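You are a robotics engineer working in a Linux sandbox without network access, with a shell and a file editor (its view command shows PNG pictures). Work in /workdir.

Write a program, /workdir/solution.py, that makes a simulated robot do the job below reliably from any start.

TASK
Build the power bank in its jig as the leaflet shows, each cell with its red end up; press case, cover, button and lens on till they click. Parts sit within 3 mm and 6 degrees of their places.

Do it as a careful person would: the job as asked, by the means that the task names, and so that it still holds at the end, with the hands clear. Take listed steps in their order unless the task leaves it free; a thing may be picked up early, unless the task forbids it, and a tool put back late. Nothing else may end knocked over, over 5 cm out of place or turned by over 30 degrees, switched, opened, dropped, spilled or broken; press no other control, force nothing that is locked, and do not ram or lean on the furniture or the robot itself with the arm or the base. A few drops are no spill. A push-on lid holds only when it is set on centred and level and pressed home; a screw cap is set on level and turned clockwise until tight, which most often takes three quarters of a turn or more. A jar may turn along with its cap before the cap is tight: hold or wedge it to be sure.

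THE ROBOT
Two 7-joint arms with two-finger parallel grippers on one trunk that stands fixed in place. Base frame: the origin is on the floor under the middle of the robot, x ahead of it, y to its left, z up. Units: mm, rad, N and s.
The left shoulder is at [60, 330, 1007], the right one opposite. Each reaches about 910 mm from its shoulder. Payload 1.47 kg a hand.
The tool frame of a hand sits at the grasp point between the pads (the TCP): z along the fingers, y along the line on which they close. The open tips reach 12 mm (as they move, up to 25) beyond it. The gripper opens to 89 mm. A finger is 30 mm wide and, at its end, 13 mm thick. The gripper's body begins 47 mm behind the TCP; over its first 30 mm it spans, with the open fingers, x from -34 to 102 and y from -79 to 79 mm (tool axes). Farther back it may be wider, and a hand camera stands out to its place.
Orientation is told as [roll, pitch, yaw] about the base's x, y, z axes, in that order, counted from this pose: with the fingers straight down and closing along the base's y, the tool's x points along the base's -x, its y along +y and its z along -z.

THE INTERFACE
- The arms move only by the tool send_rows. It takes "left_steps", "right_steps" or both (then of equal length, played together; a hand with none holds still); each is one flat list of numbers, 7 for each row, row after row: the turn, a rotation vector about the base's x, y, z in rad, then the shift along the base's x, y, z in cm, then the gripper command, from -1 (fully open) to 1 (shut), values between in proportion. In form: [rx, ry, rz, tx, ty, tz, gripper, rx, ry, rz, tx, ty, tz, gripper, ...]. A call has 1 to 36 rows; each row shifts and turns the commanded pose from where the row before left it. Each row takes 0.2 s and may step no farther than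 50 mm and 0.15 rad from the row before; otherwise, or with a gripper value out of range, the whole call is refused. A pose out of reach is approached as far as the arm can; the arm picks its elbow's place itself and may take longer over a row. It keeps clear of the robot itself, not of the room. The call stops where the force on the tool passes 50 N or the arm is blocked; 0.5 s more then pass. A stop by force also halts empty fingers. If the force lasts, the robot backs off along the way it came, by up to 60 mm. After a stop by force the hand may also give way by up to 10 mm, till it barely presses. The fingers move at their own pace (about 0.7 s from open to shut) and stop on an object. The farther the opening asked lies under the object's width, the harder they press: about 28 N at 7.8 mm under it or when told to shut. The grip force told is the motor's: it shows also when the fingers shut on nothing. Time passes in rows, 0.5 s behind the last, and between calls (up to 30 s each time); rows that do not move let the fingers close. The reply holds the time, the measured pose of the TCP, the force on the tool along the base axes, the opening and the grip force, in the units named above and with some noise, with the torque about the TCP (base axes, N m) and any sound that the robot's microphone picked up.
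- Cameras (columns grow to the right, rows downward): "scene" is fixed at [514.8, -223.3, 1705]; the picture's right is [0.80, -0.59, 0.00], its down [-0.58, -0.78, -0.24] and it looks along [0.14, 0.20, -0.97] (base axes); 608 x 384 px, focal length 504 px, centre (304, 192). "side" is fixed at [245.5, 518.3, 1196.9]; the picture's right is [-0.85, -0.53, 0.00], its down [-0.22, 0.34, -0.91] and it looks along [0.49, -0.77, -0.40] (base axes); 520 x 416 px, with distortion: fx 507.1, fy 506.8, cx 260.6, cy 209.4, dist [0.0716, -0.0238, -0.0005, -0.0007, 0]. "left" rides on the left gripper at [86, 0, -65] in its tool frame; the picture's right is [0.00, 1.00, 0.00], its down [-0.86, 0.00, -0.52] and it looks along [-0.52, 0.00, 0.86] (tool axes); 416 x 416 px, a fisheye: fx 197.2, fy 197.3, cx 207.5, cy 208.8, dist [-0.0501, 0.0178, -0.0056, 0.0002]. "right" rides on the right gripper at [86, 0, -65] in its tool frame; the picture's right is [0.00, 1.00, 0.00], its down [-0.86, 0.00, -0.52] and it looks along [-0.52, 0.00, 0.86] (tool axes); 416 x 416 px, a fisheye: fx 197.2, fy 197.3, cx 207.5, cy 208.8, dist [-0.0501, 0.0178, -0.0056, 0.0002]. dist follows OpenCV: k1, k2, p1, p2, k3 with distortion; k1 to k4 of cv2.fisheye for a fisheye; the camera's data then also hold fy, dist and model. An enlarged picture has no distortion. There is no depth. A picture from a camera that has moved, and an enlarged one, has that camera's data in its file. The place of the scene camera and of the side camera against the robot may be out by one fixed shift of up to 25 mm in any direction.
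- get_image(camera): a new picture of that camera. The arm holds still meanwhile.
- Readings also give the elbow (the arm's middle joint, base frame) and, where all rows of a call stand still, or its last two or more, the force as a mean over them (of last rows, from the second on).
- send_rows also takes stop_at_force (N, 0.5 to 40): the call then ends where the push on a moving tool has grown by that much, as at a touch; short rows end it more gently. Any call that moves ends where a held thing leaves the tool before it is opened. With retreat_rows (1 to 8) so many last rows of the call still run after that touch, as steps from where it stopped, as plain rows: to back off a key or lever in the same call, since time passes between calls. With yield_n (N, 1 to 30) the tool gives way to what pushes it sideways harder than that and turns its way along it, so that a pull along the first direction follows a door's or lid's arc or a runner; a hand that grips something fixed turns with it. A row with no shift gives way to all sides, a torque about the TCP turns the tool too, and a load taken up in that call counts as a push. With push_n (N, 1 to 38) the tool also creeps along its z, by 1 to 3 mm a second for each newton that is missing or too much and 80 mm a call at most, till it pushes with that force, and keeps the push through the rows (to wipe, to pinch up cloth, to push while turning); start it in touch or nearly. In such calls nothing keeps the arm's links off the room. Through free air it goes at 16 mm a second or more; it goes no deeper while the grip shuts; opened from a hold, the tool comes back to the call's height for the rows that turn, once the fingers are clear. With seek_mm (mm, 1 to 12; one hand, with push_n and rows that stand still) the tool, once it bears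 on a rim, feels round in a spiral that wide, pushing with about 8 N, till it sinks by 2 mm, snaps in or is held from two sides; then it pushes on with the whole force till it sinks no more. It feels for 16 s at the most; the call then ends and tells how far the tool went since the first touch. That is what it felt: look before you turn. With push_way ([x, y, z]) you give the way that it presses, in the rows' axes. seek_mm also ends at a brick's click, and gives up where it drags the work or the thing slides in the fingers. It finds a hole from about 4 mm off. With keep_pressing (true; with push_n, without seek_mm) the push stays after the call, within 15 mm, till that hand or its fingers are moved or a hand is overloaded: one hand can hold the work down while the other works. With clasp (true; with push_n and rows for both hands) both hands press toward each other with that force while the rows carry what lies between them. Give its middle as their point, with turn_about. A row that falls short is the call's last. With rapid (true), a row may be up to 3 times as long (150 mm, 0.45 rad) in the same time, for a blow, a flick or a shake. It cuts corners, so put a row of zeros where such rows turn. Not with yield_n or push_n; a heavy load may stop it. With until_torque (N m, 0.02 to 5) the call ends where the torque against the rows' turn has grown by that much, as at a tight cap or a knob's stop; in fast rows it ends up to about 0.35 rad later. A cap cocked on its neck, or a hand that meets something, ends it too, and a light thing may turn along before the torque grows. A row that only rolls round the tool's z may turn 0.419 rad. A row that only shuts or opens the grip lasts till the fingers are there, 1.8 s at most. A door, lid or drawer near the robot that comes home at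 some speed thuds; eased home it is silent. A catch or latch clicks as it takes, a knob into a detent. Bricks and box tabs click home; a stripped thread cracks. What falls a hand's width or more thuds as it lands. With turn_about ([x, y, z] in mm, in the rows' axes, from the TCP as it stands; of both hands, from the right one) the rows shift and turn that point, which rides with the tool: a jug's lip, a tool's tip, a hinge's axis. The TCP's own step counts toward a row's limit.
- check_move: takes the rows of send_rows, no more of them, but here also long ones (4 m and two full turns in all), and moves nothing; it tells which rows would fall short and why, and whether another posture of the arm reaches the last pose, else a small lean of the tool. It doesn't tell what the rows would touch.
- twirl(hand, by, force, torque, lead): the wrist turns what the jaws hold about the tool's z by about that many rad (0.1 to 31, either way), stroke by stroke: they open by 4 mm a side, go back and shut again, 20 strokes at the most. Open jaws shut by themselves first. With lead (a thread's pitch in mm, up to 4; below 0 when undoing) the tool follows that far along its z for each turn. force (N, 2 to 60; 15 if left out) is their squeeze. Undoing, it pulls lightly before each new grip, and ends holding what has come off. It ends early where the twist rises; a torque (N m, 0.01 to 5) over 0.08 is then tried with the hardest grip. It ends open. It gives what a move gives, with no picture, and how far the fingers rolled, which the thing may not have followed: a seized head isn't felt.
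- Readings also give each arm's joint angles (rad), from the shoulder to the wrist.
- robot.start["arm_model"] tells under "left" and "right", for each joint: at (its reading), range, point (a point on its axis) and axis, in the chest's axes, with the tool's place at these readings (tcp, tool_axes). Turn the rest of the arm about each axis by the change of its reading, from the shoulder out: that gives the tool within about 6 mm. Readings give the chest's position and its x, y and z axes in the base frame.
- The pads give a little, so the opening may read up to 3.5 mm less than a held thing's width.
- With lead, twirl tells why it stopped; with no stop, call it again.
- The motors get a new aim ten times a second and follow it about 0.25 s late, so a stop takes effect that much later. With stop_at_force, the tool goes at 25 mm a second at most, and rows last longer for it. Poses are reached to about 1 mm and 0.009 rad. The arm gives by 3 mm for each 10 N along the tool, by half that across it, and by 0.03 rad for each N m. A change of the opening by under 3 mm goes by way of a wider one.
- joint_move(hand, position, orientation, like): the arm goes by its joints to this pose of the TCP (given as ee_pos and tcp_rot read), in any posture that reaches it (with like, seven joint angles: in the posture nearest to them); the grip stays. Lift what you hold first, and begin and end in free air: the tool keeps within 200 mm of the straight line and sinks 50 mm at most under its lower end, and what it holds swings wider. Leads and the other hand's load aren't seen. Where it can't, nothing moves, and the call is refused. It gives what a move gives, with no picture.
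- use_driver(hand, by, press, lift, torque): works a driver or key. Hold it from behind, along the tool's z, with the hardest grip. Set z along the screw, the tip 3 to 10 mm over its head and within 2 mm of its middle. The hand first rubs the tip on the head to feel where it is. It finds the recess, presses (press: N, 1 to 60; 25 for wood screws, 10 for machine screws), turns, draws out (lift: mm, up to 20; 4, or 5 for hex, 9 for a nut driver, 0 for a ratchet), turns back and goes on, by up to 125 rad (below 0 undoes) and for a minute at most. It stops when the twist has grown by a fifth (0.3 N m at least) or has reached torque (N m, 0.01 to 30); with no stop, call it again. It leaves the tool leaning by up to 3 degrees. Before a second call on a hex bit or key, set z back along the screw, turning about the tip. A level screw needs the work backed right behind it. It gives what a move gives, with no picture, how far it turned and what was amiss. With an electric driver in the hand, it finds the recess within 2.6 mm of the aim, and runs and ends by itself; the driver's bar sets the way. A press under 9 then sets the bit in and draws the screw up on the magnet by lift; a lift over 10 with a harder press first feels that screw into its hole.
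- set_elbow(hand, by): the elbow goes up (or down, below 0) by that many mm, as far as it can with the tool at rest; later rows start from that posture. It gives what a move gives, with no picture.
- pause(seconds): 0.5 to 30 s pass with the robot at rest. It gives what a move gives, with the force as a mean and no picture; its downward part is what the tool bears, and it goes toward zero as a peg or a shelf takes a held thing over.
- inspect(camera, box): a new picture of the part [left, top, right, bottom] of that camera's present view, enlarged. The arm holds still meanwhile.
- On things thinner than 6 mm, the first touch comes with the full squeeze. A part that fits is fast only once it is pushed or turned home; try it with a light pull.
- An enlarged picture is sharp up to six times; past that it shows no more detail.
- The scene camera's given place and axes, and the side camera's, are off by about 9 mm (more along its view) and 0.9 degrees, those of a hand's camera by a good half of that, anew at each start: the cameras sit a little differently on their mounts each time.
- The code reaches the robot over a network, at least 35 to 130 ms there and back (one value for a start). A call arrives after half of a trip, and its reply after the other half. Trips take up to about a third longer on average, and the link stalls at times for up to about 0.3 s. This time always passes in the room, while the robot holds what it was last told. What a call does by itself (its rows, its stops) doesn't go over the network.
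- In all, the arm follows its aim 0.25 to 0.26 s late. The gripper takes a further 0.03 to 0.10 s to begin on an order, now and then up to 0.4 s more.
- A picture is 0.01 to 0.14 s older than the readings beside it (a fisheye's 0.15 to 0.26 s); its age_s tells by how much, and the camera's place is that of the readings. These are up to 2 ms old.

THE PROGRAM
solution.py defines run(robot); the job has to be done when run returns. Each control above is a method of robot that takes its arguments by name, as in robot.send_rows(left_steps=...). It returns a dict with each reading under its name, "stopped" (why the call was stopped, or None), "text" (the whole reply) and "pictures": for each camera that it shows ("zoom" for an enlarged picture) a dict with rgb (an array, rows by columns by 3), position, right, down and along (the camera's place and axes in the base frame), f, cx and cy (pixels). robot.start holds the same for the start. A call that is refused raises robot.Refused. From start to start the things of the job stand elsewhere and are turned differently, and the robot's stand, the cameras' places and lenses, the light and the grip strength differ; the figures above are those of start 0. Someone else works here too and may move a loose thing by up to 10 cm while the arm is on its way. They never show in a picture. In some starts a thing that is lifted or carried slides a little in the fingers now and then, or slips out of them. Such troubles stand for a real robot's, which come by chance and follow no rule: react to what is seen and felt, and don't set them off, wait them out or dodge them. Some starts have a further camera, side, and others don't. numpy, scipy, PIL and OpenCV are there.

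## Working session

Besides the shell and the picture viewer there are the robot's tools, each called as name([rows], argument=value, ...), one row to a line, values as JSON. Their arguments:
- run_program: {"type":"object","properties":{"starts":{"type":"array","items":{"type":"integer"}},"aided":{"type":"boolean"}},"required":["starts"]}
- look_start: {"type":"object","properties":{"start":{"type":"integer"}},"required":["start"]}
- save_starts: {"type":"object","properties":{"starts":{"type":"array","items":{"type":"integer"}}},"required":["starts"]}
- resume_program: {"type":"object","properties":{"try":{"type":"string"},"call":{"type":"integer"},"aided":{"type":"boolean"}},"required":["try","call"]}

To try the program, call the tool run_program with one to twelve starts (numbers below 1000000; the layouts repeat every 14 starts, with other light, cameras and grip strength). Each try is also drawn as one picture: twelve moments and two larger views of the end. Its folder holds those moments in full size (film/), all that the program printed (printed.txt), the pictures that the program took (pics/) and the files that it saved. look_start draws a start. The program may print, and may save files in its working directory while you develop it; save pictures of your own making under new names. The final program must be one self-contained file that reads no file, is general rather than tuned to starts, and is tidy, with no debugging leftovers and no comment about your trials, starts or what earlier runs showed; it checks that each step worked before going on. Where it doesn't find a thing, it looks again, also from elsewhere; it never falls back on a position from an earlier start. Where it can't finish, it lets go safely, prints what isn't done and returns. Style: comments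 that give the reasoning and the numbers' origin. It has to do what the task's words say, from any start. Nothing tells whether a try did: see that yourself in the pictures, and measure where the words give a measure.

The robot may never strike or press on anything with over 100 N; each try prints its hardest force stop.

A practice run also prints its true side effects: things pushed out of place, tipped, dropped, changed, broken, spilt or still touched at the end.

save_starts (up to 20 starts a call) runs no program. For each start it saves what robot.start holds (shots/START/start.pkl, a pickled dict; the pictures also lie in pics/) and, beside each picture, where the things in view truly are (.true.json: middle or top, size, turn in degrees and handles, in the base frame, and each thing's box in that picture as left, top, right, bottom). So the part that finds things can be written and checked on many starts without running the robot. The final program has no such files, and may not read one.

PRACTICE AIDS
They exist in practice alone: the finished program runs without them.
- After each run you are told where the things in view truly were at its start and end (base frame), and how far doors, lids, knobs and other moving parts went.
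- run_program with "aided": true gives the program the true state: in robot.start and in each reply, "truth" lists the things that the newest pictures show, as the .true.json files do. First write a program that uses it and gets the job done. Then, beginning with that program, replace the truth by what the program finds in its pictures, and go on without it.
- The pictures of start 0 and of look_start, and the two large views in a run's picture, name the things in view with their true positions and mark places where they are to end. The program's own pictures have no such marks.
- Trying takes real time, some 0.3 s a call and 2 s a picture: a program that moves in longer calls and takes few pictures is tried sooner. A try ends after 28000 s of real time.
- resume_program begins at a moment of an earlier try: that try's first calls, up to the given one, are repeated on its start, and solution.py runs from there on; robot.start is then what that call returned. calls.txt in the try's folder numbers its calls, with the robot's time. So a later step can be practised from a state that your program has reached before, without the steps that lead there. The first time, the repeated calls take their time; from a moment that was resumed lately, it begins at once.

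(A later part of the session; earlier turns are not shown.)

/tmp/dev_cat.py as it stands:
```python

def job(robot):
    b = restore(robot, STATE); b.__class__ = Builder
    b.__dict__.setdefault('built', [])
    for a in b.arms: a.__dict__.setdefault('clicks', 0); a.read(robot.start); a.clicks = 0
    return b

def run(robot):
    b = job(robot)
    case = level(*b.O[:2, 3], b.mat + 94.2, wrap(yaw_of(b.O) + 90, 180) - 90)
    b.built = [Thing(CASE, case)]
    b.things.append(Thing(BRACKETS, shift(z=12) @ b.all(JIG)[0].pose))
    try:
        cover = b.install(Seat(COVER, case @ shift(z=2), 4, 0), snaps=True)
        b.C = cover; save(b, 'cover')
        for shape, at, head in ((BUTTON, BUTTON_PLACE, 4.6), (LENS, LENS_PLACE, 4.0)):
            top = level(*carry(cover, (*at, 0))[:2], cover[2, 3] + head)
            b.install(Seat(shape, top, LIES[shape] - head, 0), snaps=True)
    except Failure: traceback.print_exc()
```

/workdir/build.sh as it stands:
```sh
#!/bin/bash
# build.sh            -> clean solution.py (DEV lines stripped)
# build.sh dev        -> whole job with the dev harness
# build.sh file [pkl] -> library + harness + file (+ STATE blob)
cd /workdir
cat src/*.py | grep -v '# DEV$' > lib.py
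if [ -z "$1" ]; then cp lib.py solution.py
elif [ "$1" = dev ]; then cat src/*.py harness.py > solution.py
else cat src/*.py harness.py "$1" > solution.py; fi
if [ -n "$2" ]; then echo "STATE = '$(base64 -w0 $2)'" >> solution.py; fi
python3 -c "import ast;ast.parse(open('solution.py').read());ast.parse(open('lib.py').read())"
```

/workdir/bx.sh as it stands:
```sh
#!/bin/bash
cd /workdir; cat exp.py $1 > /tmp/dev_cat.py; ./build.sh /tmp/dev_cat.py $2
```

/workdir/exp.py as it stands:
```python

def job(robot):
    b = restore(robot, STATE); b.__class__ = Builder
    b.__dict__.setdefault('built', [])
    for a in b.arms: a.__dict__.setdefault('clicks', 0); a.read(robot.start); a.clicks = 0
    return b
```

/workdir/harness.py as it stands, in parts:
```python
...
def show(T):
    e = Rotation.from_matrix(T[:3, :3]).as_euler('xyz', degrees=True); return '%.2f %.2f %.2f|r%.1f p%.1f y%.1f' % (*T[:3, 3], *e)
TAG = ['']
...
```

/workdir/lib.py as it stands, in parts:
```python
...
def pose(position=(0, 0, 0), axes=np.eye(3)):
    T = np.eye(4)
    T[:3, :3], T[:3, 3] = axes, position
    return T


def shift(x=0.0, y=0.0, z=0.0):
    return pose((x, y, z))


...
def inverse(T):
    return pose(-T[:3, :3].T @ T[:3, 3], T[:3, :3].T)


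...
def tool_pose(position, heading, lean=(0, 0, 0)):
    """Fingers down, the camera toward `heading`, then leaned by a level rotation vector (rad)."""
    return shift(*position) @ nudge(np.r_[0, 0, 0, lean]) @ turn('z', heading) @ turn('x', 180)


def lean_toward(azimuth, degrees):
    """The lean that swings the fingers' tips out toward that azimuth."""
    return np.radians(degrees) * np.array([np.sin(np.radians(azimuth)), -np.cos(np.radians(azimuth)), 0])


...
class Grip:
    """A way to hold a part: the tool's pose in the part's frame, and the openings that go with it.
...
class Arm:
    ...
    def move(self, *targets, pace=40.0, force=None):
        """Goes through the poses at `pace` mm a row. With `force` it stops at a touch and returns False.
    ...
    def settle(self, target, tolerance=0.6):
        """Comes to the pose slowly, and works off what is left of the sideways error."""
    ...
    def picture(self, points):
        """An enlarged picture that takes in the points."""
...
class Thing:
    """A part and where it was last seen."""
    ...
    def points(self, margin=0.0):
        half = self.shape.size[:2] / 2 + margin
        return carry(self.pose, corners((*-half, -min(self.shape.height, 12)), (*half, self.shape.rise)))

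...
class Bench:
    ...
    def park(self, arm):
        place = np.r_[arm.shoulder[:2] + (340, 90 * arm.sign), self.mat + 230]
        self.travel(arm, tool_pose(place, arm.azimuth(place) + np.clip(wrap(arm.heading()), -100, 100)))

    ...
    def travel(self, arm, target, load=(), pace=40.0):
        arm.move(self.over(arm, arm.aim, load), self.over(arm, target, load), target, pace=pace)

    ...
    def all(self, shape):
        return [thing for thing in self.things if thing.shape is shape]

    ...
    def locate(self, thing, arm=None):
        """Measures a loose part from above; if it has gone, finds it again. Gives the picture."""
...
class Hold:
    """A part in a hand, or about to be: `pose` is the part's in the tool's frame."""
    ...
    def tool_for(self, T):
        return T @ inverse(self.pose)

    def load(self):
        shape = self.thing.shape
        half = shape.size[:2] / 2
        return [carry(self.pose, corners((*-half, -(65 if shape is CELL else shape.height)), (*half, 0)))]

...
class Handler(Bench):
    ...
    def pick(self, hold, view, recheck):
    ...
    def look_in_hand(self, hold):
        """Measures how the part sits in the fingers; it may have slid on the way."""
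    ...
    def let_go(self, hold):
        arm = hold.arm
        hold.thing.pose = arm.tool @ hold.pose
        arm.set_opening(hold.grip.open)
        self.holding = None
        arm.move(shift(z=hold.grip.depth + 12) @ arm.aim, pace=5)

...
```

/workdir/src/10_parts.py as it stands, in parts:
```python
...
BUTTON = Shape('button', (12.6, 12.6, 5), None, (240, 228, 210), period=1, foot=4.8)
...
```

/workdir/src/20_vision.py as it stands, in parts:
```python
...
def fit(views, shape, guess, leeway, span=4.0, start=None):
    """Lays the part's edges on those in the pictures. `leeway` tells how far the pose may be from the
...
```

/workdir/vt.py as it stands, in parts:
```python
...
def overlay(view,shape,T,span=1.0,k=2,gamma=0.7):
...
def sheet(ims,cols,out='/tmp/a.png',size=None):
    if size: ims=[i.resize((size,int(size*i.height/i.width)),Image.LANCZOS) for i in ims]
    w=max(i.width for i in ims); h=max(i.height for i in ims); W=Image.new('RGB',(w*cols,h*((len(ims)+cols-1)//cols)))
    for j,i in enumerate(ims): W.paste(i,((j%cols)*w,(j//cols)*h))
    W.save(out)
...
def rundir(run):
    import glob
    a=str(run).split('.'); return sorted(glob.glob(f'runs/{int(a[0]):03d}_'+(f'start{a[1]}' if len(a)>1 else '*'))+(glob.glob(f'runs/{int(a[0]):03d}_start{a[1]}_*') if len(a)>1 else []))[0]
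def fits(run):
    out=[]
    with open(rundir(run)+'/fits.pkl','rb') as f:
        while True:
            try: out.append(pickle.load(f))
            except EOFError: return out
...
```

```bash
cd /workdir && cat > d12.py <<'EOF'
def run(robot):
    b = job(robot); R, L = b.right, b.left
    thing = b.all(BUTTON)[0]
    for k, (heading, pitch, depth, sq) in enumerate([(90, 5, 3.8, 5), (90, 0, 3.8, 5), (90, 0, 2.8, 3.2), (90, 0, 3.3, 8)]):
        TAG[0] = 'b%d' % k
        view = b.locate(thing, R)
        hold = Hold(R, thing, Grip(heading, pitch, 12.6, depth, sq, room=3.5, near=6), None)
        b.pick(hold, view, False)
        home = R.tool @ shift(z=12)
        b.look_in_hand(hold) if 0 else None
        v1 = R.picture(Thing(BUTTON, R.tool @ hold.pose).points(12))
        b.travel(R, tool_pose((600, -130, b.mat + 170), -90), hold.load())
        P = R.tool @ hold.pose
        v2 = R.picture(Thing(BUTTON, P).points(12))
        T = tool_pose(P[:3, 3], 90, lean_toward(-90, 45)) @ shift(-17.6, 0, -123)
        b.travel(L, T)
        v3 = L.picture(Thing(BUTTON, P).points(14))
        print('EXP', k, v1.id, v2.id, v3.id, 'hold', hold.pose[:3, 3], show(P))
        with open('holds.pkl', 'ab') as f: pickle.dump(dict(k=k, ids=(v1.id, v2.id, v3.id), pose=hold.pose), f)
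        b.park(L)
        b.travel(R, shift(z=12) @ hold.tool_for(thing.pose), hold.load())
        R.settle(shift(z=4) @ hold.tool_for(thing.pose))
        R.move(shift(z=-5) @ hold.tool_for(thing.pose), pace=0.7, force=2.5)
        print('touch', (R.tool - hold.tool_for(thing.pose))[:3, 3], R.force)
        b.let_go(hold)
EOF
./bx.sh d12.py runs/024_start1/state_16.pkl
```

```text
(no output)
```

resume_program(try="024_start1", call=470)

```text
start 1: the program crashed; ended at 768 s after 1 calls; force stops 0; side effects: none; picture: runs/025_start1/film.png
truly, at the start (base frame, mm): blue contact plate middle [559.0, 64.0, 744.0], turned -87.0 degrees; grey cell spacer middle [583.0, -298.0, 748.0], turned -91.0 degrees; round cell middle [700.0, -51.0, 773.0], turned -91.0 degrees; round cell middle [699.0, -101.0, 773.0], turned -91.0 degrees; round cell middle [698.0, -151.0, 773.0], turned -91.0 degrees; round cell middle [697.0, -201.0, 773.0], turned -91.0 degrees; round cell middle [652.0, -50.0, 773.0], turned -91.0 degrees; round cell middle [651.0, -100.0, 773.0], turned -91.0 degrees; round cell middle [650.0, -150.0, 773.0], turned -91.0 degrees; round cell middle [649.0, -200.0, 773.0], turned -91.0 degrees; black cell spacer middle [671.0, 62.0, 747.0], turned -80.0 degrees; red contact plate middle [664.0, -297.0, 745.0], turned -98.0 degrees; insulating plate middle [754.0, 66.0, 745.0], turned -92.0 degrees; power board middle [774.0, -39.0, 742.0], turned -82.0 degrees; orange case middle [750.0, -298.0, 774.0], turned -91.0 degrees; top cover middle [820.0, -183.0, 740.0], turned -81.0 degrees
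truly, at the end (base frame, mm): blue contact plate middle [592.0, -119.0, 750.0], turned -90.0 degrees; grey cell spacer middle [592.0, -119.0, 762.0], turned -90.0 degrees; round cell middle [700.0, -51.0, 773.0], turned -91.0 degrees; round cell middle [699.0, -101.0, 773.0], turned -91.0 degrees; round cell middle [698.0, -151.0, 773.0], turned -91.0 degrees; round cell middle [697.0, -201.0, 773.0], turned -91.0 degrees; round cell middle [652.0, -50.0, 773.0], turned -91.0 degrees; round cell middle [651.0, -100.0, 773.0], turned -91.0 degrees; round cell middle [650.0, -150.0, 773.0], turned -91.0 degrees; round cell middle [581.0, -150.0, 783.0], turned -102.0 degrees; black cell spacer middle [593.0, -116.0, 806.0], turned -90.0 degrees; red contact plate middle [664.0, -297.0, 745.0], turned -98.0 degrees; insulating plate middle [593.0, -115.0, 808.0], turned -90.0 degrees; power board middle [774.0, -39.0, 742.0], turned -82.0 degrees; orange case middle [592.0, -118.0, 794.0], turned -90.0 degrees; top cover middle [820.0, -183.0, 740.0], turned -81.0 degrees
Traceback (most recent call last):
  File "solution.py", line 1370, in run
    view = b.locate(thing, R)
  File "solution.py", line 937, in locate
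    view = self.go_and_see(eye, thing.points(14), 170, heading)
  File "solution.py", line 825, in go_and_see
    self.travel(arm, self.viewpoint(arm, np.mean(points, axis=0), distance, heading, lean, aside))
    ~~~~~~~~~~~^^^^^^^^^^^^^^^^^^^^^^^^^^^^^^^^^^^^^^^^^^^^^^^^^^^^^^^^^^^^^^^^^^^^^^^^^^^^^^^^^^^
  File "solution.py", line 802, in travel
    arm.move(self.over(arm, arm.aim, load), self.over(arm, target, load), target, pace=pace)
    ~~~~~~~~^^^^^^^^^^^^^^^^^^^^^^^^^^^^^^^^^^^^^^^^^^^^^^^^^^^^^^^^^^^^^^^^^^^^^^^^^^^^^^^^
  File "solution.py", line 1322, in _mv
    try: return _move(self, *t, **kw)
                ~~~~~^^^^^^^^^^^^^^^^
  File "solution.py", line 637, in move
    raise Miss(f'the {self.side} arm fell short by {norm(miss[:3]):.0f} mm')
<run_path>.Miss: the right arm fell short by 13 mm
```

View /workdir/runs/025_start1/film.png

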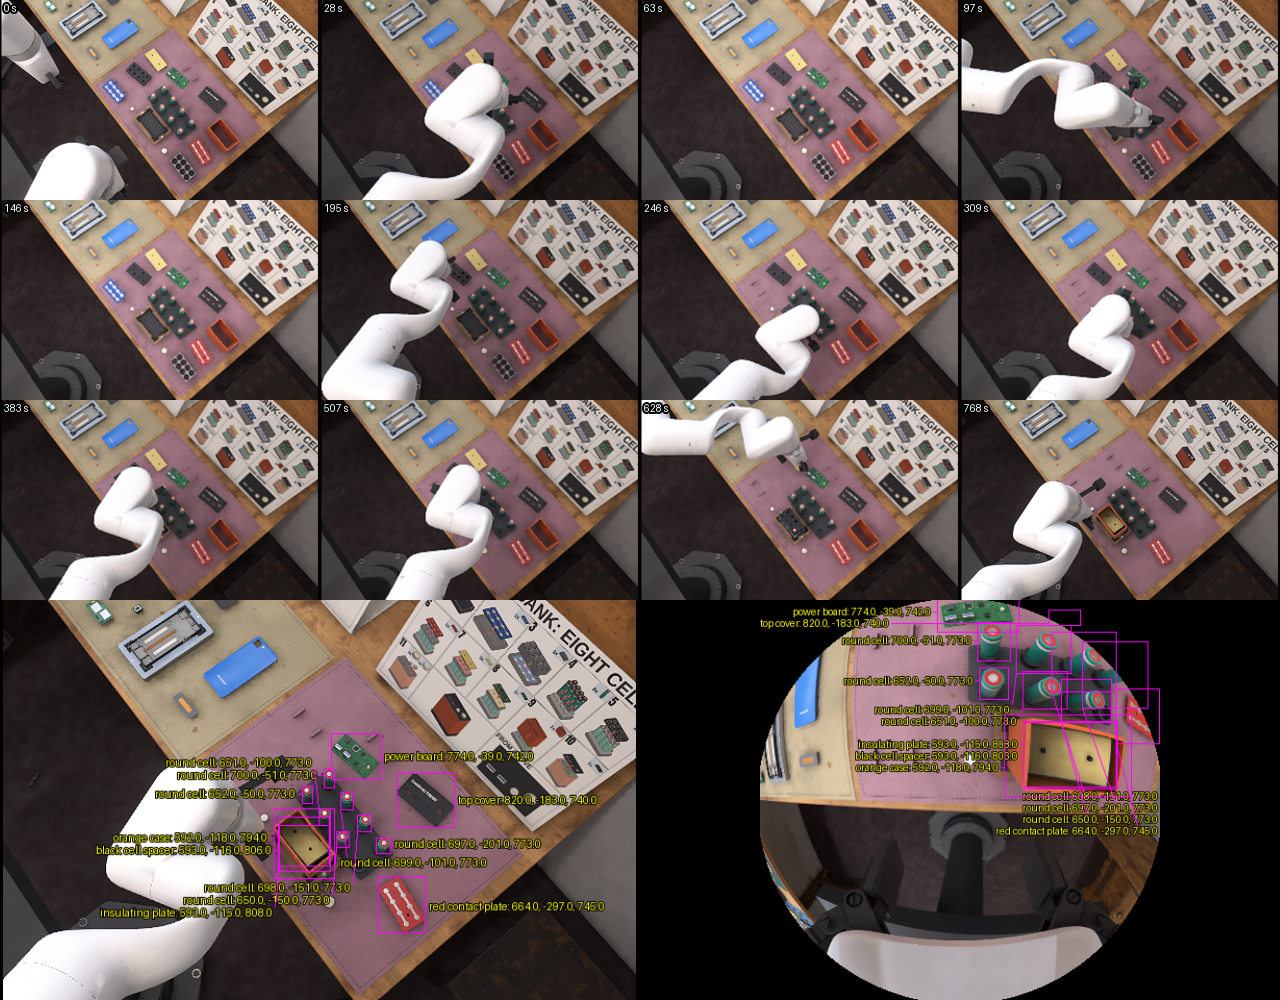

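```bash
cd /workdir; cat runs/025_start1/moves.txt; diff <(head -470 runs/025_start1/calls.txt) <(head -470 runs/024_start1/calls.txt) | head -20; tail -3 runs/025_start1/calls.txt; sed -n 468,472p runs/024_start1/calls.txt; head -5 runs/024_start1/calls.txt
```

```text
1 767.6 right to [531.02 -36.43 870.24] err [ 3.68  4.43 11.56] rot 0.28 w 79.8 F [ 0.5 -0.5  1. ] str 447 q [0.695, 0.283, -0.14, 1.993, 0.052, 0.695, 0.538] {'pace': 40.0} 
3,470c3,470
< 3 10.4 s send_rows
< 4 12.6 s joint_move
< 5 14.8 s send_rows
< 6 15.9 s pause
< 7 15.9 s inspect
< 8 18.4 s send_rows
< 9 19.4 s pause
< 10 19.5 s inspect
< 11 23.1 s send_rows
< 12 24.1 s pause
< 13 24.2 s inspect
< 14 27.0 s send_rows
< 15 28.1 s pause
< 16 28.1 s inspect
< 17 30.3 s send_rows
< 18 31.4 s pause
< 19 31.4 s inspect
< 20 33.4 s send_rows
< 21 34.5 s pause
469 765.3 s pause
470 765.3 s inspect
471 767.6 s send_rows
468 768.0 s send_rows
469 769.1 s pause
470 769.1 s inspect
471 771.4 s send_rows
472 772.5 s pause
1 8.0 s send_rows
2 9.3 s send_rows
3 10.5 s send_rows
4 12.8 s joint_move
5 15.0 s send_rows
```

```bash
cd /workdir; grep "== 0" runs/024_start1/printed.txt; ./bx.sh d12.py runs/024_start1/state_00.pkl
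```

```text
== 0 blue contact plate  call 65 t 143 view 19
```

resume_program(try="024_start1", call=65)

```text
start 1: the program ran to its end; ended at 327 s after 105 calls; force stops 0; side effects: none; picture: runs/026_start1/film.png
truly, at the start (base frame, mm): blue contact plate middle [559.0, 64.0, 744.0], turned -87.0 degrees; grey cell spacer middle [583.0, -298.0, 748.0], turned -91.0 degrees; round cell middle [700.0, -51.0, 773.0], turned -91.0 degrees; round cell middle [699.0, -101.0, 773.0], turned -91.0 degrees; round cell middle [698.0, -151.0, 773.0], turned -91.0 degrees; round cell middle [697.0, -201.0, 773.0], turned -91.0 degrees; round cell middle [652.0, -50.0, 773.0], turned -91.0 degrees; round cell middle [651.0, -100.0, 773.0], turned -91.0 degrees; round cell middle [650.0, -150.0, 773.0], turned -91.0 degrees; round cell middle [649.0, -200.0, 773.0], turned -91.0 degrees; black cell spacer middle [671.0, 62.0, 747.0], turned -80.0 degrees; red contact plate middle [664.0, -297.0, 745.0], turned -98.0 degrees; insulating plate middle [754.0, 66.0, 745.0], turned -92.0 degrees; power board middle [774.0, -39.0, 742.0], turned -82.0 degrees; orange case middle [750.0, -298.0, 774.0], turned -91.0 degrees; top cover middle [820.0, -183.0, 740.0], turned -81.0 degrees
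truly, at the end (base frame, mm): blue contact plate middle [559.0, 64.0, 744.0], turned -87.0 degrees; grey cell spacer middle [583.0, -298.0, 748.0], turned -91.0 degrees; round cell middle [700.0, -51.0, 773.0], turned -91.0 degrees; round cell middle [699.0, -101.0, 773.0], turned -91.0 degrees; round cell middle [698.0, -151.0, 773.0], turned -91.0 degrees; round cell middle [697.0, -201.0, 773.0], turned -91.0 degrees; round cell middle [652.0, -50.0, 773.0], turned -91.0 degrees; round cell middle [651.0, -100.0, 773.0], turned -91.0 degrees; round cell middle [650.0, -150.0, 773.0], turned -91.0 degrees; round cell middle [649.0, -200.0, 773.0], turned -91.0 degrees; black cell spacer middle [671.0, 62.0, 747.0], turned -80.0 degrees; red contact plate middle [664.0, -297.0, 745.0], turned -98.0 degrees; insulating plate middle [754.0, 66.0, 745.0], turned -92.0 degrees; power board middle [774.0, -39.0, 742.0], turned -82.0 degrees; orange case middle [750.0, -298.0, 774.0], turned -91.0 degrees; top cover middle [820.0, -183.0, 740.0], turned -81.0 degrees
  closed 12.5 16.5 [ 1.  -0.3 -1.1] off [-0.07  0.2   0.11]
EXP 0 2 3 4 hold [-9.91  0.09 21.81] 599.39 -119.19 886.19|r-5.1 p-0.1 y179.9
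touch [ 0.6  0.2 -0.8] [-0.7 -0.3  0.4]
  closed 13.1 15.9 [-0.8  0.   0.7] off [ 0.62  0.09 -0.38]
EXP 1 7 8 9 hold [-0.1  -0.59 21.05] 600.70 -130.36 885.34|r0.1 p-0.3 y179.6
touch [ 0.2 -0.3 -1.6] [0.3 0.1 0.4]
  closed 12.9 9.6 [-0.6 -0.4 -0.3] off [-0.99 -0.51  0.37]
EXP 2 12 13 14 hold [ 0.56  0.95 22.79] 598.48 -130.86 884.01|r0.1 p-0.1 y179.9
touch [ 0.4 -1.  -1.1] [-0.7  0.2  1. ]
  closed 12.7 19.8 [-0.2 -1.  -0.1] off [ 0.27 -0.09 -0.71]
EXP 3 17 18 19 hold [ 0.09 -0.31 21.22] 600.65 -131.24 885.49|r0.1 p0.2 y179.9
touch [ 0.4  0.8 -0.6] [0.3 1.  0.5]
```

```bash
cd /workdir && cat > t17.py <<'EOF'
from vt import *
V=load('26'); ims=[]
H=[]
with open(rundir('26')+'/holds.pkl','rb') as f:
    for k in range(4): H.append(pickle.load(f))
for h in H:
    v1,v2,v3=[V[i] for i in h['ids']]
    for v in (v1,v2):
        T,q=fit([v],BUTTON,v.tool@h['pose'],(30,30,.01,.1,.1,.1),span=2.5)
        print(h['k'],'zfixed',(inverse(v.tool)@T)[:3,3]-h['pose'][:3,3],q)
    P=v2.tool@h['pose']
    T,q=fit([v2,v3],BUTTON,P,(30,30,30,.1,.1,.1),span=2.5)
    print('   two views',(inverse(v2.tool)@T)[:3,3]-h['pose'][:3,3],q)
    ims+=[overlay(V[h['ids'][0]-1],BUTTON,[f for f in fits('26') if f['views']==[h['ids'][0]-2,h['ids'][0]-1]][0]['T'],k=1),overlay(v1,BUTTON,v1.tool@h['pose'],k=1),overlay(v2,BUTTON,T,k=1),overlay(v3,BUTTON,T,k=1)]
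sheet(ims,4)
EOF
python3 t17.py
```

```text
0 zfixed [-0.97  0.08 -0.09] 0.625
0 zfixed [-0.98  0.15 -0.09] 0.625
   two views [-0.24 -0.03 -0.71] 0.6875
1 zfixed [-1.56  0.37 -0.  ] 0.9444444444444444
1 zfixed [-1.63  0.56 -0.  ] 1.0
   two views [-0.27  0.23 -1.23] 0.74
2 zfixed [-1.64 -0.82  0.  ] 1.0
2 zfixed [-1.68 -0.86  0.  ] 1.0
   two views [-0.73 -0.95 -0.95] 0.8125
3 zfixed [-0.57  0.27  0.  ] 0.9375
3 zfixed [-0.7   0.37  0.  ] 1.0
   two views [ 0.03  0.04 -0.71] 0.8571428571428571
```

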